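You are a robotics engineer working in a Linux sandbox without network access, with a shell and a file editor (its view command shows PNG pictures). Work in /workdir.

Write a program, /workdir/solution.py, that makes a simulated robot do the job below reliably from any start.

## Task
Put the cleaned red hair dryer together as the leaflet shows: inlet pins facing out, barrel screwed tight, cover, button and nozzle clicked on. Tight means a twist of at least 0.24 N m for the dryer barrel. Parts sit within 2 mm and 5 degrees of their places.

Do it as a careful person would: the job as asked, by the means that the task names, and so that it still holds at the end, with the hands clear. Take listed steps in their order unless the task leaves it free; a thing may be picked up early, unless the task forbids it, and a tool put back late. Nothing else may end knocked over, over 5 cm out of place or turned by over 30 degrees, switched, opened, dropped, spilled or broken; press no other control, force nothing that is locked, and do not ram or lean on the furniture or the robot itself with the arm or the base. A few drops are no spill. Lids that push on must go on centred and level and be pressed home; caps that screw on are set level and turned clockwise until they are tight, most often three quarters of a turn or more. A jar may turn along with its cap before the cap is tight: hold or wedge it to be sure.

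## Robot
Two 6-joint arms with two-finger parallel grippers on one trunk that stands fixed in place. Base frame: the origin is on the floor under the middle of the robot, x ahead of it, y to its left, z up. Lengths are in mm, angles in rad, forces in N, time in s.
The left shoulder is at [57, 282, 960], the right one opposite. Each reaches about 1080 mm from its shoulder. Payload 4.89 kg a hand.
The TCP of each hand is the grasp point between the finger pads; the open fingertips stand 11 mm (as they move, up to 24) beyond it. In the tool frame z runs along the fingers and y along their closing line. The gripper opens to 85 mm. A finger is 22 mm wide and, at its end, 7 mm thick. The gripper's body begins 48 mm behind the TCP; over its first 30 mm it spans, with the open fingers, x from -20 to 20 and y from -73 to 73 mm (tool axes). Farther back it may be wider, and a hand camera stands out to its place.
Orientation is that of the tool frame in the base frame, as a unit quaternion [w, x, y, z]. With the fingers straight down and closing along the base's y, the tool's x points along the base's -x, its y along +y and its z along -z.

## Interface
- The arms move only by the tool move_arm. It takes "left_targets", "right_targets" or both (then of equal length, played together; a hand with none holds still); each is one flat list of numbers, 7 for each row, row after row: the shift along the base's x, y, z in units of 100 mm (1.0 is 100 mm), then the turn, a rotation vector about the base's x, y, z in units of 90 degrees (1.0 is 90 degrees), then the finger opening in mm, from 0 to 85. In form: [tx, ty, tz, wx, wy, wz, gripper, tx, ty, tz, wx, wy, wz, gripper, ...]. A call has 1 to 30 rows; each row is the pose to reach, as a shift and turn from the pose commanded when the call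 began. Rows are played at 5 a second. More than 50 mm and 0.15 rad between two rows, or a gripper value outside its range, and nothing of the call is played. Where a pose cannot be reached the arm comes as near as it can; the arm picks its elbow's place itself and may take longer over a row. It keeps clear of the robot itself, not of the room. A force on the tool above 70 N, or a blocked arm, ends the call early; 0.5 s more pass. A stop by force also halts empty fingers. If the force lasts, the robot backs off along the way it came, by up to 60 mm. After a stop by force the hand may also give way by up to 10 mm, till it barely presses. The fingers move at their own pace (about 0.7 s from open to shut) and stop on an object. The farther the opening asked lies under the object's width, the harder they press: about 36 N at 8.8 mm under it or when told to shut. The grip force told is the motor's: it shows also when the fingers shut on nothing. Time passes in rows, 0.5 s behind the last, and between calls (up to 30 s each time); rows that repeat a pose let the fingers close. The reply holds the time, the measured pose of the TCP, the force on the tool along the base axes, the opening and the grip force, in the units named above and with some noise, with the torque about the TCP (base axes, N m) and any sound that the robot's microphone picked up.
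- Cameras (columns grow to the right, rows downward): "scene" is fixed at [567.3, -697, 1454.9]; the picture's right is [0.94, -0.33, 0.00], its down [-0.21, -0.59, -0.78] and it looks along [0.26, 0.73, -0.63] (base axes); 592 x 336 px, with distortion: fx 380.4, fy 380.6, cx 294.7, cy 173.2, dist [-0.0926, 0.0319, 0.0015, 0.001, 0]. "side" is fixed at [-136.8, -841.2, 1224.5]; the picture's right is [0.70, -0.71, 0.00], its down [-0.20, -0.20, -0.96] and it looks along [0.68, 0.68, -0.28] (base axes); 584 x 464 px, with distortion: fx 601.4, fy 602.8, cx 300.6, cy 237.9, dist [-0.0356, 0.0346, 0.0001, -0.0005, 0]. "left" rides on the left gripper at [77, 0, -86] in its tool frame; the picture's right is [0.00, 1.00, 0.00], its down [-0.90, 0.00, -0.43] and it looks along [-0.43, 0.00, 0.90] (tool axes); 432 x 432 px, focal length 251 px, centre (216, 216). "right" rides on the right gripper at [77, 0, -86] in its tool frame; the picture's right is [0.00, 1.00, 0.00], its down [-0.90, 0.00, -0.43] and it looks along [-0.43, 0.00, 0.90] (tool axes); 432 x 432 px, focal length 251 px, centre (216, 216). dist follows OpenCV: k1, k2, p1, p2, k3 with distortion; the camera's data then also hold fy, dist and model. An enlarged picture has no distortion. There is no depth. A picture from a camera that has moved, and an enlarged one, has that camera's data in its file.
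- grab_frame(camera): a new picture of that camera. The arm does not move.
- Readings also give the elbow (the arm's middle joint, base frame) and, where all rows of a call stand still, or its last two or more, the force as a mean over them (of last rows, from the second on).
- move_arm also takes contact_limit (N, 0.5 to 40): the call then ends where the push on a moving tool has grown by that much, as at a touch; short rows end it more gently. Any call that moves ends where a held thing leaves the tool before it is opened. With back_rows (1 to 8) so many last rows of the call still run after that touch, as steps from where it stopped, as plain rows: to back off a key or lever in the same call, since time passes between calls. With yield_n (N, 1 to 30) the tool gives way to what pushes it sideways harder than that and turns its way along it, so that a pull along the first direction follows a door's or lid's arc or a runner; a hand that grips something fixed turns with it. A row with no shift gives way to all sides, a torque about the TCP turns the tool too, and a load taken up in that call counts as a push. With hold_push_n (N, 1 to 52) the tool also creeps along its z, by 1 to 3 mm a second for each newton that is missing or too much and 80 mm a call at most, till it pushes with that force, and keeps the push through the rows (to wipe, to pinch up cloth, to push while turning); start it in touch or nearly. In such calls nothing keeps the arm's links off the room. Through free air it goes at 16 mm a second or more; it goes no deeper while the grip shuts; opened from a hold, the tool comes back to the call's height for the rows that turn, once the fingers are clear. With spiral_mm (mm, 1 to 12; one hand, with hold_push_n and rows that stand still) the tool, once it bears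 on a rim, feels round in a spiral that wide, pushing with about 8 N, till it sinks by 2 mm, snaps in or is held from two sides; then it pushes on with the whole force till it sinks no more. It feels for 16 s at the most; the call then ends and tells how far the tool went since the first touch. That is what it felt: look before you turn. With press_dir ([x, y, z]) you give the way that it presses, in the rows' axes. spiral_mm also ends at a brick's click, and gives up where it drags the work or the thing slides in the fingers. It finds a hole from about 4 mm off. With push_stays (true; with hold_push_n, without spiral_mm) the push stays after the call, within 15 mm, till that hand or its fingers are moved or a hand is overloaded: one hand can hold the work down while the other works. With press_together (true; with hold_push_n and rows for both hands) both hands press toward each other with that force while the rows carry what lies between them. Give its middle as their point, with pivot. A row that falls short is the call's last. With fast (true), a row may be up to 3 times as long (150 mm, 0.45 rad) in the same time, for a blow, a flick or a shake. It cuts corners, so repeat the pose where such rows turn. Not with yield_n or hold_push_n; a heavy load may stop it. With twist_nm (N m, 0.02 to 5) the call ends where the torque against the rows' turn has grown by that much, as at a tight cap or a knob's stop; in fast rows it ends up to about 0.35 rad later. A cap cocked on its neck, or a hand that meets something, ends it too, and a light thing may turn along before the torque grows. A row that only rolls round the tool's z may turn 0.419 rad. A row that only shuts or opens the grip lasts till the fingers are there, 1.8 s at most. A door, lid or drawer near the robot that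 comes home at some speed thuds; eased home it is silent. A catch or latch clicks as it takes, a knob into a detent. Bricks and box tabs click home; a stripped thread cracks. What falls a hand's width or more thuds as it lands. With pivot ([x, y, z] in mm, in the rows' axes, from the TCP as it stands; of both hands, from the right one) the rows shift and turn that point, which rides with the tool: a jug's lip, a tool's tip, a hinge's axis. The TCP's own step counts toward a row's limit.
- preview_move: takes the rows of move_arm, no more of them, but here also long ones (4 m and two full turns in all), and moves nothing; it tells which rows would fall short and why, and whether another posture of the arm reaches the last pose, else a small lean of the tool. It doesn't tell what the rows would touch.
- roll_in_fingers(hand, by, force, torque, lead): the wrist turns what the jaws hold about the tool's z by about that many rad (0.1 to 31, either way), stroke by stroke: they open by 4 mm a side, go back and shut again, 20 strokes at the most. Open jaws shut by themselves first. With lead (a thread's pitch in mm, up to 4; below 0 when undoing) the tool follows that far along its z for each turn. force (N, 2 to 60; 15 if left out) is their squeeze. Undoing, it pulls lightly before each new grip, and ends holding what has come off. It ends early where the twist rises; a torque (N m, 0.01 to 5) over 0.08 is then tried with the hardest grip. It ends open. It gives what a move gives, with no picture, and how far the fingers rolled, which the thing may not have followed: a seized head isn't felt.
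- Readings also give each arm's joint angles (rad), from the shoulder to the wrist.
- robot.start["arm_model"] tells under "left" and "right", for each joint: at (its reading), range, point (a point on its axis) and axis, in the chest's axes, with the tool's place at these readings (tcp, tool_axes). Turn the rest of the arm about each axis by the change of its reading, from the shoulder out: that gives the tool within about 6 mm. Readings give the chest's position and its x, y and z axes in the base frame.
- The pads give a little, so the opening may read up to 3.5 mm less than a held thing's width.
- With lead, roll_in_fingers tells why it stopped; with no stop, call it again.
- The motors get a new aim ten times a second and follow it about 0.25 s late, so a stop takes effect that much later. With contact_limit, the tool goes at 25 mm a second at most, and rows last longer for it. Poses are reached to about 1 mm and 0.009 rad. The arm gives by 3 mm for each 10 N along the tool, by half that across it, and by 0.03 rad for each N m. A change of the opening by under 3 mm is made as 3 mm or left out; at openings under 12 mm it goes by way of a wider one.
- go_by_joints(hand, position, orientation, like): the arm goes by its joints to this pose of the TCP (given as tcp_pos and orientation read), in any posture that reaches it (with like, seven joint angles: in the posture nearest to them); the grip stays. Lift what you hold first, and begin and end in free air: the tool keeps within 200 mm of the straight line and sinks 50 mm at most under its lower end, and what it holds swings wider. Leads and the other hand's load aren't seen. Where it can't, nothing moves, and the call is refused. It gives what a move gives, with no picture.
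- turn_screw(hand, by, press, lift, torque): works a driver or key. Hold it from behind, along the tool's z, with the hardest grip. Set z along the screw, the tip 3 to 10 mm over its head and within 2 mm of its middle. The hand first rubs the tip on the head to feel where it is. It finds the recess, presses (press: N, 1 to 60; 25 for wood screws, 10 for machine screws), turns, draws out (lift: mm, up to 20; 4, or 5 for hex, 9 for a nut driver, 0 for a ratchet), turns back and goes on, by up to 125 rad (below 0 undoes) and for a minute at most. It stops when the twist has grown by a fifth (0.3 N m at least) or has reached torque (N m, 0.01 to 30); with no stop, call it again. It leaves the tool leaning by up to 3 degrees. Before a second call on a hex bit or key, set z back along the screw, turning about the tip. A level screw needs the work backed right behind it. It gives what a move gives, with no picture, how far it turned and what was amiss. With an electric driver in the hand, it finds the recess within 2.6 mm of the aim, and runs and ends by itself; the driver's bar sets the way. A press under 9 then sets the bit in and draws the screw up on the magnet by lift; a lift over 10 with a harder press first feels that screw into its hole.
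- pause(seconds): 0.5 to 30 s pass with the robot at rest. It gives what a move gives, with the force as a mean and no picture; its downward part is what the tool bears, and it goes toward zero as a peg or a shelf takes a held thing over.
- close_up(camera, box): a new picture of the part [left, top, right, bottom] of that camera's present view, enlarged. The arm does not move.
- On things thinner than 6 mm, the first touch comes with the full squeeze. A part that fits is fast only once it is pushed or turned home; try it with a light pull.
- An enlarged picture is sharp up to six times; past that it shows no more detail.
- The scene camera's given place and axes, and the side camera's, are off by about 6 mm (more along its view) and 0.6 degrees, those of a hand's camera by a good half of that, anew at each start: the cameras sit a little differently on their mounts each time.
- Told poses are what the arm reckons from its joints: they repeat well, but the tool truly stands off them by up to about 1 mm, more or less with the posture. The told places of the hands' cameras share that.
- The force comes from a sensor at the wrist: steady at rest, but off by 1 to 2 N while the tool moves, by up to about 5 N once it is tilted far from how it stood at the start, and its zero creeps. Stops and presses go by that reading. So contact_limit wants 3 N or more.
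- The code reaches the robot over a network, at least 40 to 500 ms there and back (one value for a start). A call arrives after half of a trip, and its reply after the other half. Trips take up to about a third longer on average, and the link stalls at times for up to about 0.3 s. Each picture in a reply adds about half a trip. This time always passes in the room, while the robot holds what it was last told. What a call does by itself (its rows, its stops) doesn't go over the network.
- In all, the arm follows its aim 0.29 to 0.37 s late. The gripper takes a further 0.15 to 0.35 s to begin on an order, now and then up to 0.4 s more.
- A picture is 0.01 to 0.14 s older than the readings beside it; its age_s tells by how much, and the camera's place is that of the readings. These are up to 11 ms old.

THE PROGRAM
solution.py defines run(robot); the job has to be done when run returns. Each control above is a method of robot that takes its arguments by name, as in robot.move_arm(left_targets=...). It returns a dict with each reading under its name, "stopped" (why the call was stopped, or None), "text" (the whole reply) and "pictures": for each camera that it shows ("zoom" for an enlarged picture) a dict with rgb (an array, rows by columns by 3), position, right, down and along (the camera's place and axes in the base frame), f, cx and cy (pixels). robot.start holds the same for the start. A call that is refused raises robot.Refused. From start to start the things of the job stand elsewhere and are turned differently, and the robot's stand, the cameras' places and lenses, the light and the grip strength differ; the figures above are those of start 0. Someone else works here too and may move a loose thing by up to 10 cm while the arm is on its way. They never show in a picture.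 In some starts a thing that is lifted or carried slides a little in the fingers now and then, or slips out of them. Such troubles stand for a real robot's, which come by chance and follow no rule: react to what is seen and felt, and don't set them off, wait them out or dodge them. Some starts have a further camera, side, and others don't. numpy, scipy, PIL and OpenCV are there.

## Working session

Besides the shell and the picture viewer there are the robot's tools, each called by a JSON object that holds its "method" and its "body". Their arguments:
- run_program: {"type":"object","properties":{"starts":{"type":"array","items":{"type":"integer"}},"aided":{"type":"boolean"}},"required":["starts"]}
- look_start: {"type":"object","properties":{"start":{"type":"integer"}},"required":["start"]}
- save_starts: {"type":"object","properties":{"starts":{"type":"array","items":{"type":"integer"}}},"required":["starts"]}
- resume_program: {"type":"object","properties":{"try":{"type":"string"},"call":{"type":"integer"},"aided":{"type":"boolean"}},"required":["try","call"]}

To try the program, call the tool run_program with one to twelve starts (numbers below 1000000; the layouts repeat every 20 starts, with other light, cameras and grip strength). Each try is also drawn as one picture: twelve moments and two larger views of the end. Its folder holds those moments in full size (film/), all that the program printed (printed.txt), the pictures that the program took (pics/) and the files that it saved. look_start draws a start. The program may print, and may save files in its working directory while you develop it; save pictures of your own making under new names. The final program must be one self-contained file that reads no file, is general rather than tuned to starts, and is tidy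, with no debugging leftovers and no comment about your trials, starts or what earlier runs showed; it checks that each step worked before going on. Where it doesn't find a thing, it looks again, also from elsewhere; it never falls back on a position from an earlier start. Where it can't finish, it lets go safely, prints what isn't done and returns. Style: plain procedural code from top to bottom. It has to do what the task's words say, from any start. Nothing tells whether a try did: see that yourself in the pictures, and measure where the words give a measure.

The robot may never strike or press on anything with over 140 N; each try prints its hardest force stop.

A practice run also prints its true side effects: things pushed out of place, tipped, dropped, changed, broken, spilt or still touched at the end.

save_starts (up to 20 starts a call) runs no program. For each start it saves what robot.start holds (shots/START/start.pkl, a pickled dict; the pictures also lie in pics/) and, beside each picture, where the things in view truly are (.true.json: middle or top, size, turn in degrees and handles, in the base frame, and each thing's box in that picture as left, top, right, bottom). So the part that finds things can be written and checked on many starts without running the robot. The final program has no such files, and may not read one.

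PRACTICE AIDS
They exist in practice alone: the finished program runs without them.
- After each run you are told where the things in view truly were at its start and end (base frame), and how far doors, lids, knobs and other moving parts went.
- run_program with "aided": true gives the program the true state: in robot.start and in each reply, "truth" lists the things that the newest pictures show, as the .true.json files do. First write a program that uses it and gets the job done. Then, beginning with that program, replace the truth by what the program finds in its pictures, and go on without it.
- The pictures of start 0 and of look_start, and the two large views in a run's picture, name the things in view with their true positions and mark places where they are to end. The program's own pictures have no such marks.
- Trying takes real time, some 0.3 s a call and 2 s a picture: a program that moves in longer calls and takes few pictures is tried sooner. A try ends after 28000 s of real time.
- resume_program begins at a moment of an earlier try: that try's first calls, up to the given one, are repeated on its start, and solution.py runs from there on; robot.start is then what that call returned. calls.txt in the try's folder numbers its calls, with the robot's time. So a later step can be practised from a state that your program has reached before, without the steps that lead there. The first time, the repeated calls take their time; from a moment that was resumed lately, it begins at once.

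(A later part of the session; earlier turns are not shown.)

{"method": "run_program", "body": {"starts": [320,321,322,323,328,329,330,337]}}

```text
start 320: the program ran to its end; ended at 1072 s after 497 calls; force stops 0; side effects: none; picture: runs/038_start320/film.png
truly, at the start (base frame, mm): lint filter middle [691.0, 144.0, 747.0], turned 92.0 degrees; hair guard middle [809.0, 409.0, 757.0], turned 178.0 degrees; fan wheel middle [981.0, 462.0, 757.0], turned -42.0 degrees; dryer motor middle [905.0, 330.0, 770.0], turned -90.0 degrees; heater coil middle [883.0, 234.0, 785.0], turned -38.0 degrees; heat sleeve middle [918.0, 162.0, 787.0], turned -173.0 degrees; front grille middle [905.0, -12.0, 762.0], turned -90.0 degrees; heat switch middle [709.0, -111.0, 758.0], turned 39.0 degrees; fan switch middle [854.0, -57.0, 770.0], turned 0.0 degrees; cord inlet middle [850.0, -152.0, 765.0], turned 100.0 degrees; dryer barrel middle [913.0, 80.0, 803.0], turned -90.0 degrees; dryer nozzle middle [913.0, -103.0, 785.0], turned -90.0 degrees; handle cover middle [862.0, -263.0, 755.0], turned 26.0 degrees; cool button middle [697.0, -253.0, 746.0], turned 98.0 degrees
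truly, at the end (base frame, mm): lint filter middle [790.0, 175.0, 763.0], turned 94.0 degrees; hair guard middle [790.0, 175.0, 776.0], turned 167.0 degrees; fan wheel middle [790.0, 175.0, 792.0], turned -51.0 degrees; dryer motor middle [790.0, 175.0, 822.0], turned -90.0 degrees; heater coil middle [789.0, 175.0, 845.0], turned -31.0 degrees; heat sleeve middle [789.0, 175.0, 847.0], turned -147.0 degrees; front grille middle [790.0, 175.0, 906.0], turned -90.0 degrees; heat switch middle [790.0, 95.0, 782.0], turned -89.0 degrees; fan switch middle [791.0, 63.0, 782.0], turned 90.0 degrees; cord inlet middle [791.0, 28.0, 777.0], turned -90.0 degrees; dryer barrel middle [790.0, 175.0, 851.0], turned 105.0 degrees; dryer nozzle middle [790.0, 175.0, 923.0], turned 90.0 degrees; handle cover middle [790.0, 73.0, 792.0], turned -89.0 degrees; cool button middle [790.0, 118.0, 800.0], turned 97.0 degrees
The hair dryer is put together.

start 321: the program ran to its end; ended at 1277 s after 583 calls; force stops 0; side effects: none; picture: runs/038_start321/film.png
truly, at the start (base frame, mm): lint filter middle [812.0, 268.0, 759.0], turned 89.0 degrees; hair guard middle [767.0, 409.0, 757.0], turned -106.0 degrees; fan wheel middle [967.0, 421.0, 760.0], turned 154.0 degrees; dryer motor middle [905.0, 280.0, 770.0], turned -90.0 degrees; heater coil middle [884.0, 199.0, 785.0], turned 149.0 degrees; heat sleeve middle [909.0, 107.0, 787.0], turned -11.0 degrees; front grille middle [945.0, -69.0, 762.0], turned 158.0 degrees; heat switch middle [857.0, -306.0, 758.0], turned 151.0 degrees; fan switch middle [685.0, -138.0, 758.0], turned 64.0 degrees; cord inlet middle [946.0, -240.0, 765.0], turned -1.0 degrees; dryer barrel middle [913.0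, 30.0, 803.0], turned -90.0 degrees; dryer nozzle middle [913.0, -153.0, 785.0], turned -90.0 degrees; handle cover middle [814.0, -139.0, 761.0], turned -77.0 degrees; cool button middle [840.0, -226.0, 758.0], turned -48.0 degrees; dryer housing middle [790.0, 61.0, 781.0], turned -90.0 degrees; dryer board middle [845.0, 75.0, 759.0], turned -90.0 degrees
truly, at the end (base frame, mm): lint filter middle [791.0, 124.0, 763.0], turned 90.0 degrees; hair guard middle [791.0, 124.0, 776.0], turned -112.0 degrees; fan wheel middle [790.0, 124.0, 792.0], turned 154.0 degrees; dryer motor middle [790.0, 125.0, 822.0], turned -121.0 degrees; heater coil middle [790.0, 125.0, 845.0], turned 150.0 degrees; heat sleeve middle [790.0, 125.0, 847.0], turned 32.0 degrees; front grille middle [790.0, 124.0, 906.0], turned -173.0 degrees; heat switch middle [791.0, 44.0, 782.0], turned 90.0 degrees; fan switch middle [791.0, 12.0, 782.0], turned 90.0 degrees; cord inlet middle [791.0, -23.0, 777.0], turned -90.0 degrees; dryer barrel middle [790.0, 124.0, 851.0], turned 118.0 degrees; dryer nozzle middle [790.0, 124.0, 923.0], turned 91.0 degrees; handle cover middle [791.0, 22.0, 792.0], turned -90.0 degrees; cool button middle [790.0, 67.0, 800.0], turned -49.0 degrees
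the heat switch is no longer under the fingers
The hair dryer is put together.

start 322: the program ran to its end; ended at 1099 s after 464 calls; force stops 0; side effects: none; picture: runs/038_start322/film.png
truly, at the start (base frame, mm): lint filter middle [723.0, 174.0, 757.0], turned -115.0 degrees; hair guard middle [810.0, 318.0, 757.0], turned 2.0 degrees; fan wheel middle [873.0, 395.0, 757.0], turned -84.0 degrees; dryer motor middle [909.0, 243.0, 770.0], turned 100.0 degrees; heater coil middle [857.0, 156.0, 785.0], turned -175.0 degrees; heat sleeve middle [881.0, 77.0, 787.0], turned -176.0 degrees; front grille middle [905.0, -112.0, 762.0], turned -90.0 degrees; heat switch middle [760.0, -150.0, 770.0], turned -90.0 degrees; fan switch middle [697.0, -180.0, 758.0], turned -3.0 degrees; cord inlet middle [721.0, -354.0, 753.0], turned 126.0 degrees; dryer barrel middle [913.0, -20.0, 803.0], turned -90.0 degrees; dryer nozzle middle [846.0, -376.0, 773.0], turned 80.0 degrees; handle cover middle [825.0, -220.0, 761.0], turned -90.0 degrees; cool button middle [938.0, -315.0, 758.0], turned 18.0 degrees; dryer housing middle [790.0, 11.0, 781.0], turned -90.0 degrees; dryer board middle [845.0, 25.0, 759.0], turned -90.0 degrees
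truly, at the end (base frame, mm): lint filter middle [791.0, 75.0, 763.0], turned -119.0 degrees; hair guard middle [791.0, 75.0, 776.0], turned 0.0 degrees; fan wheel middle [790.0, 75.0, 792.0], turned 169.0 degrees; dryer motor middle [790.0, 74.0, 822.0], turned 100.0 degrees; heater coil middle [790.0, 75.0, 845.0], turned -165.0 degrees; heat sleeve middle [790.0, 75.0, 847.0], turned -177.0 degrees; front grille middle [790.0, 75.0, 906.0], turned -76.0 degrees; heat switch middle [791.0, -5.0, 782.0], turned -90.0 degrees; fan switch middle [791.0, -37.0, 782.0], turned 90.0 degrees; cord inlet middle [791.0, -72.0, 777.0], turned -90.0 degrees; dryer barrel middle [790.0, 75.0, 851.0], turned 114.0 degrees; dryer nozzle middle [790.0, 75.0, 923.0], turned 90.0 degrees; handle cover middle [790.0, -27.0, 792.0], turned -90.0 degrees; cool button middle [791.0, 18.0, 800.0], turned 27.0 degrees
The hair dryer is put together.

start 323: the program ran to its end; ended at 1037 s after 469 calls; force stops 0; side effects: none; picture: runs/038_start323/film.png
truly, at the start (base frame, mm): lint filter middle [749.0, 198.0, 759.0], turned -93.0 degrees; hair guard middle [786.0, 370.0, 757.0], turned 105.0 degrees; fan wheel middle [881.0, 365.0, 762.0], turned 5.0 degrees; dryer motor middle [883.0, 227.0, 770.0], turned 89.0 degrees; heater coil middle [843.0, 152.0, 785.0], turned 71.0 degrees; heat sleeve middle [902.0, 96.0, 787.0], turned -90.0 degrees; front grille middle [905.0, -112.0, 762.0], turned -90.0 degrees; heat switch middle [888.0, -174.0, 770.0], turned 160.0 degrees; fan switch middle [812.0, -204.0, 770.0], turned -76.0 degrees; cord inlet middle [811.0, -351.0, 753.0], turned -76.0 degrees; dryer barrel middle [913.0, -20.0,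 803.0], turned -90.0 degrees; dryer nozzle middle [1035.0, -282.0, 762.0], turned -78.0 degrees; handle cover middle [681.0, -241.0, 749.0], turned -112.0 degrees; cool button middle [868.0, -278.0, 758.0], turned 138.0 degrees; dryer housing middle [790.0, 11.0, 781.0], turned -90.0 degrees; yellow t-shirt middle [853.0, -535.0, 775.0], its own corners (two of the hem, then the upper outer ends) [[773.0, -529.0, 742.0], [852.0, -510.0, 741.0], [870.0, -634.0, 741.0], [793.0, -462.0, 743.0]], the middle of its top edge [946.0, -587.0, 742.0], 18% lying open
truly, at the end (base frame, mm): lint filter middle [790.0, 75.0, 763.0], turned -92.0 degrees; hair guard middle [790.0, 75.0, 776.0], turned 93.0 degrees; fan wheel middle [790.0, 75.0, 792.0], turned -1.0 degrees; dryer motor middle [790.0, 75.0, 822.0], turned 90.0 degrees; heater coil middle [789.0, 76.0, 845.0], turned 75.0 degrees; heat sleeve middle [790.0, 76.0, 847.0], turned -90.0 degrees; front grille middle [790.0, 76.0, 906.0], turned -90.0 degrees; heat switch middle [790.0, -5.0, 782.0], turned -90.0 degrees; fan switch middle [790.0, -36.0, 782.0], turned 90.0 degrees; cord inlet middle [790.0, -71.0, 777.0], turned -90.0 degrees; dryer barrel middle [790.0, 75.0, 851.0], turned 121.0 degrees; dryer nozzle middle [790.0, 75.0, 923.0], turned 90.0 degrees; handle cover middle [790.0, -27.0, 792.0], turned -90.0 degrees; cool button middle [790.0, 18.0, 800.0], turned 138.0 degrees
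The hair dryer is put together.

start 328: the program ran to its end; ended at 1007 s after 508 calls; force stops 0; side effects: none; picture: runs/038_start328/film.png
truly, at the start (base frame, mm): lint filter middle [700.0, 162.0, 747.0], turned 11.0 degrees; hair guard middle [772.0, 456.0, 757.0], turned 153.0 degrees; fan wheel middle [899.0, 457.0, 762.0], turned 80.0 degrees; dryer motor middle [945.0, 300.0, 770.0], turned -168.0 degrees; heater coil middle [864.0, 237.0, 785.0], turned -161.0 degrees; heat sleeve middle [885.0, 161.0, 787.0], turned 160.0 degrees; front grille middle [929.0, -37.0, 762.0], turned 106.0 degrees; heat switch middle [914.0, -271.0, 758.0], turned -23.0 degrees; fan switch middle [857.0, -102.0, 770.0], turned 32.0 degrees; cord inlet middle [833.0, -165.0, 765.0], turned 136.0 degrees; dryer barrel middle [913.0, 80.0, 803.0], turned -90.0 degrees; dryer nozzle middle [689.0, -139.0, 773.0], turned -95.0 degrees; handle cover middle [842.0, -262.0, 757.0], turned -68.0 degrees; cool button middle [926.0, -132.0, 758.0], turned -156.0 degrees; dryer housing middle [790.0, 111.0, 781.0], turned -90.0 degrees; dryer board middle [845.0, 125.0, 759.0], turned -90.0 degrees
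truly, at the end (base frame, mm): lint filter middle [790.0, 174.0, 763.0], turned 11.0 degrees; hair guard middle [790.0, 175.0, 776.0], turned 134.0 degrees; fan wheel middle [790.0, 175.0, 792.0], turned 68.0 degrees; dryer motor middle [790.0, 175.0, 822.0], turned -177.0 degrees; heater coil middle [790.0, 175.0, 845.0], turned -150.0 degrees; heat sleeve middle [789.0, 175.0, 847.0], turned 175.0 degrees; front grille middle [789.0, 174.0, 906.0], turned 122.0 degrees; heat switch middle [791.0, 94.0, 782.0], turned 91.0 degrees; fan switch middle [791.0, 63.0, 782.0], turned 90.0 degrees; cord inlet middle [791.0, 28.0, 777.0], turned -90.0 degrees; dryer barrel middle [790.0, 174.0, 851.0], turned 117.0 degrees; dryer nozzle middle [789.0, 175.0, 924.0], turned -88.0 degrees; handle cover middle [790.0, 72.0, 792.0], turned -89.0 degrees; cool button middle [790.0, 117.0, 800.0], turned -125.0 degrees
the cool button has swung in the fingers
The hair dryer is put together.

start 329: the program ran to its end; ended at 1143 s after 524 calls; force stops 0; side effects: none; picture: runs/038_start329/film.png
truly, at the start (base frame, mm): lint filter middle [790.0, 195.0, 759.0], turned -90.0 degrees; hair guard middle [798.0, 364.0, 757.0], turned 94.0 degrees; fan wheel middle [961.0, 405.0, 750.0], turned -119.0 degrees; dryer motor middle [905.0, 230.0, 770.0], turned -90.0 degrees; heater coil middle [953.0, 101.0, 785.0], turned -1.0 degrees; heat sleeve middle [880.0, 65.0, 787.0], turned 153.0 degrees; front grille middle [905.0, -112.0, 762.0], turned -90.0 degrees; heat switch middle [1007.0, -250.0, 758.0], turned 65.0 degrees; fan switch middle [951.0, -244.0, 770.0], turned -76.0 degrees; cord inlet middle [774.0, -310.0, 765.0], turned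 -55.0 degrees; dryer barrel middle [913.0, -20.0, 803.0], turned -90.0 degrees; dryer nozzle middle [864.0, -372.0, 773.0], turned 2.0 degrees; handle cover middle [664.0, -185.0, 749.0], turned 157.0 degrees; cool button middle [720.0, -273.0, 746.0], turned 33.0 degrees; yellow t-shirt middle [853.0, -535.0, 775.0], its own corners (two of the hem, then the upper outer ends) [[773.0, -529.0, 742.0], [852.0, -510.0, 741.0], [870.0, -634.0, 741.0], [793.0, -462.0, 743.0]], the middle of its top edge [946.0, -587.0, 742.0], 18% lying open; dryer housing middle [790.0, 11.0, 781.0], turned -90.0 degrees
truly, at the end (base frame, mm): lint filter middle [790.0, 75.0, 763.0], turned -84.0 degrees; hair guard middle [790.0, 74.0, 776.0], turned 80.0 degrees; fan wheel middle [789.0, 74.0, 792.0], turned -154.0 degrees; dryer motor middle [790.0, 74.0, 822.0], turned -90.0 degrees; heater coil middle [790.0, 74.0, 845.0], turned 1.0 degrees; heat sleeve middle [789.0, 75.0, 847.0], turned 154.0 degrees; front grille middle [789.0, 75.0, 906.0], turned -89.0 degrees; heat switch middle [790.0, -6.0, 782.0], turned 91.0 degrees; fan switch middle [791.0, -37.0, 782.0], turned 90.0 degrees; cord inlet middle [791.0, -72.0, 777.0], turned -89.0 degrees; dryer barrel middle [789.0, 75.0, 851.0], turned 127.0 degrees; dryer nozzle middle [789.0, 75.0, 923.0], turned -89.0 degrees; handle cover middle [790.0, -27.0, 792.0], turned -90.0 degrees; cool button middle [790.0, 18.0, 800.0], turned 73.0 degrees
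The hair dryer is put together.

start 330: the program ran to its end; ended at 1340 s after 650 calls; force stops 0; side effects: none; picture: runs/038_start330/film.png
truly, at the start (base frame, mm): lint filter middle [805.0, 267.0, 759.0], turned -132.0 degrees; hair guard middle [781.0, 422.0, 757.0], turned -90.0 degrees; fan wheel middle [971.0, 490.0, 757.0], turned -50.0 degrees; dryer motor middle [905.0, 330.0, 770.0], turned -90.0 degrees; heater coil middle [947.0, 211.0, 785.0], turned 149.0 degrees; heat sleeve middle [689.0, 128.0, 775.0], turned -55.0 degrees; front grille middle [905.0, -12.0, 762.0], turned -90.0 degrees; heat switch middle [823.0, -94.0, 770.0], turned 11.0 degrees; fan switch middle [841.0, -45.0, 770.0], turned -159.0 degrees; cord inlet middle [891.0, -136.0, 765.0], turned -145.0 degrees; dryer barrel middle [892.0, 87.0, 784.0], turned -164.0 degrees; dryer nozzle middle [824.0, -278.0, 773.0], turned -131.0 degrees; handle cover middle [912.0, -271.0, 757.0], turned -80.0 degrees; cool button middle [935.0, -130.0, 758.0], turned 14.0 degrees; dryer housing middle [790.0, 111.0, 781.0], turned -90.0 degrees
truly, at the end (base frame, mm): lint filter middle [791.0, 175.0, 763.0], turned -165.0 degrees; hair guard middle [790.0, 174.0, 776.0], turned -108.0 degrees; fan wheel middle [790.0, 175.0, 792.0], turned -80.0 degrees; dryer motor middle [790.0, 175.0, 822.0], turned -93.0 degrees; heater coil middle [790.0, 175.0, 845.0], turned 134.0 degrees; heat sleeve middle [790.0, 174.0, 847.0], turned -54.0 degrees; front grille middle [791.0, 175.0, 906.0], turned -74.0 degrees; heat switch middle [791.0, 95.0, 782.0], turned 90.0 degrees; fan switch middle [790.0, 63.0, 782.0], turned -90.0 degrees; cord inlet middle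 [790.0, 28.0, 777.0], turned -90.0 degrees; dryer barrel middle [791.0, 175.0, 851.0], turned 145.0 degrees; dryer nozzle middle [791.0, 175.0, 923.0], turned 91.0 degrees; handle cover middle [790.0, 73.0, 792.0], turned -90.0 degrees; cool button middle [790.0, 118.0, 800.0], turned 48.0 degrees
the cool button is no longer under the fingers
the left arm was stopped: stopped in row 6 (left hand): the held thing left the tool; the commanded pose is no
The hair dryer is put together.

start 337: the program ran to its end; ended at 1360 s after 635 calls; force stops 0; side effects: none; picture: runs/038_start337/film.png
truly, at the start (base frame, mm): lint filter middle [797.0, 282.0, 759.0], turned 178.0 degrees; hair guard middle [817.0, 385.0, 757.0], turned 59.0 degrees; fan wheel middle [979.0, 369.0, 757.0], turned -26.0 degrees; dryer motor middle [891.0, 278.0, 770.0], turned -79.0 degrees; heater coil middle [913.0, 195.0, 785.0], turned -90.0 degrees; heat sleeve middle [902.0, 114.0, 787.0], turned -155.0 degrees; front grille middle [917.0, -62.0, 762.0], turned -87.0 degrees; heat switch middle [875.0, -139.0, 770.0], turned 31.0 degrees; fan switch middle [689.0, -131.0, 758.0], turned 59.0 degrees; cord inlet middle [945.0, -209.0, 765.0], turned -57.0 degrees; dryer barrel middle [913.0, 30.0, 803.0], turned -90.0 degrees; dryer nozzle middle [953.0, -305.0, 773.0], turned 49.0 degrees; handle cover middle [819.0, -118.0, 761.0], turned 82.0 degrees; cool button middle [744.0, -288.0, 746.0], turned -86.0 degrees; dryer housing middle [790.0, 61.0, 781.0], turned -90.0 degrees; dryer board middle [845.0, 75.0, 759.0], turned -90.0 degrees
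truly, at the end (base frame, mm): lint filter middle [790.0, 124.0, 763.0], turned -179.0 degrees; hair guard middle [790.0, 125.0, 776.0], turned 46.0 degrees; fan wheel middle [790.0, 125.0, 792.0], turned -19.0 degrees; dryer motor middle [789.0, 125.0, 822.0], turned -66.0 degrees; heater coil middle [789.0, 125.0, 845.0], turned -118.0 degrees; heat sleeve middle [789.0, 125.0, 847.0], turned -95.0 degrees; front grille middle [790.0, 125.0, 906.0], turned -59.0 degrees; heat switch middle [791.0, 44.0, 782.0], turned 90.0 degrees; fan switch middle [791.0, 13.0, 782.0], turned 90.0 degrees; cord inlet middle [791.0, -22.0, 777.0], turned -90.0 degrees; dryer barrel middle [790.0, 124.0, 851.0], turned 104.0 degrees; dryer nozzle middle [790.0, 124.0, 923.0], turned -90.0 degrees; handle cover middle [790.0, 22.0, 792.0], turned -90.0 degrees; cool button middle [790.0, 67.0, 800.0], turned -121.0 degrees
the hair guard is not where it was
the hair guard is not where it was
The hair dryer is put together.
```

```bash
cd /workdir && for s in 320 321 322 323 328 329 330 337; do echo "--- $s"; awk '/== dryer barrel/{p=1} /== front grille/{p=0} p' runs/038_start$s/log.txt | grep -E "feel|twist|spiral|roll|touch|measure_base|!|held" | cut -c1-170; done
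```

```text
--- 320
359   725   feel 4.0 short 0.1  F [-0.3 -0.4  0.1]
362   728   held [12.6 -0.1 83.1] z[-0.18  0.   -0.98] y170.1 moved [-0.2 -0.1 -0.2] 0.1 sure 0.55 w 54.5
364   733   held [12.6 -0.2 83.1] z[-0.18  0.   -0.98] y170.0 moved [ 0.1 -0.1 -0. ] 0.1 sure 0.59 w 54.5
365   738   feel 4.0 short 3.4 [-96.57 101.36  -0.32] F [-0.4 -0.6  0.6]
376   760   feel 4.0 short -0.3  F [-0.4  0.   0.1]
380   768  held [ 0.3  0.3 84.1] z[ 0. -0. -1.] y-179.8 moved [ 0.2  0.3 -0.1] 0.1 sure 0.59 w 53.6
381   768  measure_base sees housing [788.9 176.3 751.8] z[-0. -0.  1.] y-89.5 True 0.55
382   768  measure_base sees heat sleeve [788.1 176.4 811.9] z[ 0. -0.  1.] y30.2 True 0.66
384   777  feel 4.0 short -0.4 [-0.53 -0.01 93.62] F [-0.3  0.  -0.1]
385   780  feel 4.0 short 5.2 [-0.23  0.28 90.22] F [-0.7 -0.2  1.1]
386   786    ! move_arm stopped in row 3 (left hand): it sank and bears again, or is held from two sides; the commanded pose is now th heard None
386   786    spiral stopped in row 3 (left hand): it sank and bears again, or is held from two sides; the commanded pose is now the measured one
387   787  feel 4.0 short 8.7 [-1.07 -0.84 59.83] F [-0.6 -0.2  0.2]
388   791    twist
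393   829    roll 7.994 4
394   854    ! roll_in_fingers the twist at the wrist rose to the torque asked for heard None
394   854    roll 1.082 3
399   862   feel 4.0 short 5.4  F [-0.5  0.2  1.4]
400   863  touch 0 excess 0.38
--- 321
447   934   feel 4.0 short -0.2  F [ 0.1 -0.2 -0.2]
450   937   held [24.9 -0.2 80. ] z[-0.35  0.   -0.94] y158.5 moved [ 0.1 -0.2 -0.1] 0.1 sure 0.59 w 54.4
453   944   held [24.9 -0.  79.9] z[-0.35  0.   -0.94] y159.3 moved [ 0.1  0.2 -0.1] 0.1 sure 0.63 w 54.4
454   947   feel 4.0 short 3.4 [-100.04   99.34   -0.15] F [0.  0.8 0.7]
465   969   feel 4.0 short -0.3  F [-0.3 -0.3  0.3]
469   976  held [ 0.  -0.  83.9] z[ 0.  0. -1.] y160.6 moved [ 0.1 -0.  -0.4] 0.1 sure 0.56 w 54.4
470   976  measure_base sees housing [788.7 124.6 751.1] z[0. 0. 1.] y-89.5 True 0.51
471   976  measure_base sees heat sleeve [789.  125.3 811.2] z[-0. -0.  1.] y45.1 True 0.62
473   985  feel 4.0 short 0.1 [-1.07  0.22 94.13] F [-0.5  0.1 -0.2]
474   988  feel 4.0 short -0.2 [-0.55  0.2  84.83] F [-0.6  0.4 -0.2]
475   991  feel 4.0 short 1.4 [ 0.19  0.47 52.83] F [1.3 1.1 2.8]
480  1029    roll 7.994 4
481  1054    ! roll_in_fingers the twist at the wrist rose to the torque asked for heard None
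481  1054    roll 1.065 3
486  1063   feel 4.0 short 5.1  F [ 0.1 -0.4  0.6]
487  1064  touch 0 excess 0.15
--- 322
354   779   feel 4.0 short 0.3  F [ 0.1 -0.1 -0.2]
357   782   held [25.  -0.1 80.4] z[-0.35  0.   -0.94] y-158.7 moved [ 0.3 -0.1 -0.3] 0.2 sure 0.61 w 54.5
360   797   held [25.  -0.1 80.5] z[-0.35  0.   -0.94] y-158.7 moved [0.  0.  0.2] 0.1 sure 0.66 w 54.5
361   800   feel 4.0 short 3.0 [ -70.88 -106.68  -12.58] F [ 0.7  0.2 -0.3]
372   831   feel 4.0 short -0.1  F [-0.2 -0.1  0.6]
376   841  held [ 0.2  0.4 84.2] z[ 0.   -0.01 -1.  ] y170.4 moved [ 0.1  0.4 -0.3] 0.1 sure 0.53 w 54.0
377   841  measure_base sees housing [789.3  74.8 751.6] z[0. 0. 1.] y-89.7 True 0.56
378   841  measure_base sees heat sleeve [789.2  75.3 811.6] z[-0. -0.  1.] y0.2 True 0.67
380   850  feel 4.0 short 0.1 [-0.54  0.44 94.05] F [ 0.1 -0.2  0. ]
381   853  feel 4.0 short 0.3 [-0.64  0.34 85.25] F [-0.4  0.1  0. ]
382   857  feel 4.0 short 1.4 [-0.27  0.72 52.75] F [1.4 0.7 2.7]
387   894    roll 7.994 4
388   919    ! roll_in_fingers the twist at the wrist rose to the torque asked for heard None
388   919    roll 1.082 3
393   928   feel 4.0 short 5.3  F [0.1 0.4 1.4]
394   929  touch 0 excess 0.32
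--- 323
340   691   feel 4.0 short 0.1  F [-0.8 -0.2  0.1]
343   695   held [24.6  0.7 80.4] z[-0.34 -0.01 -0.94] y-159.2 moved [-0.   0.7  0.1] 0.3 sure 0.57 w 54.5
346   709   held [24.9  0.5 80.7] z[-0.34 -0.01 -0.94] y-159.0 moved [ 0.3 -0.3  0.3] 0.3 sure 0.63 w 54.5
347   712   feel 4.0 short 2.9 [ -71.08 -106.12  -12.42] F [-0.3  0.   0.7]
358   741   feel 4.0 short 0.6  F [0.2 0.9 1.3]
362   749  held [ 0.3 -0.  89.7] z[-0.  0. -1.] y169.7 moved [ 0.1 -0.   5.4] 0.1 sure 0.6 w 53.3
363   749  measure_base sees housing [788.9  75.1 751.7] z[0. 0. 1.] y-89.9 True 0.59
364   749  measure_base sees heat sleeve [788.9  75.7 811.7] z[-0.  0.  1.] y-0.2 True 0.72
366   757  feel 4.0 short -0.4 [ 0.15 -0.04 93.61] F [0.  0.9 0.6]
367   760  feel 4.0 short -0.5 [-0.23  0.29 84.51] F [0.  0.9 0.7]
368   764  feel 4.0 short 1.5 [-0.06  0.73 52.91] F [ 1.2 -1.2  3.8]
373   801    roll 7.994 4
374   825    ! roll_in_fingers the twist at the wrist rose to the torque asked for heard None
374   825    roll 1.082 3
379   834   feel 4.0 short 5.0  F [0.  0.8 1.6]
380   835  touch 0 excess 0.02
--- 328
399   731   feel 4.0 short -0.1  F [0.  0.2 0.9]
402   735   held [13.1  0.2 83. ] z[-0.18 -0.   -0.98] y160.3 moved [ 0.1  0.2 -0.4] 0.2 sure 0.54 w 54.3
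404   739   held [13.1  0.2 82.8] z[-0.18 -0.   -0.98] y160.7 moved [ 0.1  0.  -0.2] 0.0 sure 0.57 w 54.3
405   743   feel 4.0 short 3.3 [-90.65 106.49   0.03] F [0.5 0.4 0.8]
416   765   feel 4.0 short 0.1  F [-1.   0.2  1.1]
420   772  held [ 0.5  0.1 84.4] z[-0. -0. -1.] y-179.2 moved [-0.1  0.1 -0.4] 0.1 sure 0.56 w 54.3
421   772  measure_base sees housing [788.2 174.2 751.1] z[-0. -0.  1.] y-89.0 True 0.63
422   772  measure_base sees heat sleeve [788.8 175.  811.1] z[0. 0. 1.] y15.5 True 0.68
424   779  feel 4.0 short -0.3 [-0.47  0.6  93.66] F [-0.8  0.   0.1]
425   782  feel 4.0 short 0.1 [-0.76  0.81 85.06] F [-0.4  0.2 -0.1]
426   785  feel 4.0 short 1.8 [-0.28  0.1  53.16] F [ 0.4 -0.1  3.4]
431   822    roll 7.994 4
432   847    ! roll_in_fingers the twist at the wrist rose to the torque asked for heard None
432   847    roll 1.065 3
437   855   feel 4.0 short 5.2  F [-0.9  0.2  0.9]
438   856  touch 0 excess 0.24
--- 329
415   846   feel 4.0 short -0.6  F [-0.6 -1.2  0.3]
418   849   held [24.7  0.2 79.5] z[-0.34 -0.   -0.94] y-159.1 moved [-0.   0.2 -0.2] 0.1 sure 0.6 w 54.3
421   863   held [24.7  0.2 79.4] z[-0.34 -0.   -0.94] y-159.3 moved [-0. -0. -0.] 0.0 sure 0.66 w 54.3
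422   866   feel 4.0 short 3.0 [ -71.16 -106.15  -11.88] F [ 0.  -1.5 -0.7]
433   895   feel 4.0 short -0.1  F [-0.2  0.  -1.6]
437   904  held [ 0.8  0.2 84.7] z[-0. -0. -1.] y150.2 moved [0.5 0.2 0.1] 0.1 sure 0.63 w 54.0
438   904  measure_base sees housing [788.9  75.1 751.1] z[-0.  0.  1.] y-89.4 True 0.62
439   904  measure_base sees heat sleeve [790.3  74.8 811.1] z[0. 0. 1.] y0.3 True 0.7
441   910  feel 4.0 short 0.1 [ 0.32  1.67 94.14] F [-0.4  0.6 -2.3]
442   914  feel 4.0 short 0.1 [ 0.42  1.57 85.14] F [-0.5  0.3 -2.6]
443   917  feel 4.0 short 1.5 [-0.36  0.41 52.84] F [ 1.  -0.3 -0.6]
448   954    roll 7.994 4
449   979    ! roll_in_fingers the twist at the wrist rose to the torque asked for heard None
449   979    roll 1.082 3
454   987   feel 4.0 short 5.4  F [-0.6  0.5 -1.1]
455   988  touch 0 excess 0.4
--- 330
515   980   feel 4.0 short -0.2  F [-2.3 -0.1  0.5]
518   983   held [-62.5   0.1  43.2] z[ 0.86 -0.   -0.5 ] y0.8 moved [0.1 0.1 0.6] 0.2 sure 0.56 w 54.3
521   995   held [-62.5   0.1  43.2] z[ 0.86 -0.   -0.51] y0.5 moved [-0.1 -0.1  0.1] 0.1 sure 0.64 w 54.3
522   998   feel 4.0 short 3.8 [  90.19 -110.21  -11.78] F [-2.4 -0.7  1.9]
533  1027   feel 4.0 short 0.0  F [ 0.9 -0.8  0.2]
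537  1036  held [ 0.4 -0.  84.7] z[-0.  0. -1.] y160.8 moved [ 0.4 -0.  -0.2] 0.1 sure 0.51 w 54.0
538  1036  measure_base sees housing [789.6 174.7 751.6] z[-0.  0.  1.] y-89.1 True 0.42
539  1036  measure_base sees heat sleeve [788.8 175.2 811.7] z[ 0. -0.  1.] y0.8 True 0.64
541  1044  feel 4.0 short -0.0 [-0.5  -0.61 93.97] F [ 0.9 -0.6 -0.6]
542  1047  feel 4.0 short -0.4 [-1.17 -0.38 84.57] F [ 0.9 -0.5 -0.6]
543  1051  feel 4.0 short 1.2 [ 0.15  0.18 52.57] F [ 1.8 -0.5  0.3]
548  1088    roll 7.994 4
549  1114    ! roll_in_fingers the twist at the wrist rose to the torque asked for heard None
549  1114    roll 1.065 3
554  1122   feel 4.0 short 5.3  F [ 1.  -0.7  1.3]
555  1123  touch 0 excess 0.32
--- 337
497  1011   feel 4.0 short -0.3  F [-0.5  0.6  0.7]
500  1014   held [24.8 -0.  79.9] z[-0.34 -0.   -0.94] y158.8 moved [-0.1 -0.   0. ] 0.1 sure 0.65 w 54.4
503  1020   held [24.9  0.1 79.9] z[-0.34 -0.   -0.94] y159.0 moved [ 0.   0.1 -0.1] 0.1 sure 0.66 w 54.4
504  1023   feel 4.0 short 3.1 [-103.22   96.36   -0.22] F [0.7 0.1 1. ]
515  1046   feel 4.0 short -0.2  F [ 0.1  1.1 -0.1]
519  1053  held [ 0.3 -0.3 84.2] z[-0.  0. -1.] y160.7 moved [ 0.2 -0.3 -0.3] 0.0 sure 0.6 w 54.4
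520  1053  measure_base sees housing [791.2 125.2 752.2] z[ 0. -0.  1.] y-89.7 True 0.62
521  1053  measure_base sees heat sleeve [791.  125.3 812.2] z[-0.  0.  1.] y31.1 True 0.73
523  1061  feel 4.0 short 0.6 [ 0.35  0.17 94.6 ] F [-0.2  0.5 -0.4]
524  1064  feel 4.0 short 5.0 [ 0.05  0.27 90.  ] F [-0.5  0.4  0.9]
525  1067    ! move_arm stopped in row 3 (left hand): it sank and bears again, or is held from two sides; the commanded pose is now th heard None
525  1067    spiral stopped in row 3 (left hand): it sank and bears again, or is held from two sides; the commanded pose is now the measured one
526  1068  feel 4.0 short 17.8 [ 0.17  0.68 69.2 ] F [-0.5  0.6  1.1]
527  1072    twist
528  1072  held [ 7.5 -0.3 83.7] z[-0.11  0.   -0.99] y160.9 moved [ 7.2 -0.  -0.5] 6.2 sure 0.6 w 54.4
530  1076  feel 4.0 short 17.6 [-0.15  0.31 68.98] F [0.1 0.5 1. ]
531  1080    twist
532  1080  held [14.3 -0.4 82.8] z[-0.21  0.01 -0.98] y161.6 moved [ 6.8 -0.2 -0.9] 6.1 sure 0.66 w 54.4
534  1084  feel 4.0 short 15.7 [-0.22 -0.53 67.05] F [ 0.   0.  -0.7]
535  1089    twist
540  1129    roll 7.994 4
541  1154    ! roll_in_fingers the twist at the wrist rose to the torque asked for heard None
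541  1154    roll 1.065 3
546  1162   feel 4.0 short 5.1  F [0.  0.2 0.1]
547  1163  touch 0 excess 0.11
```

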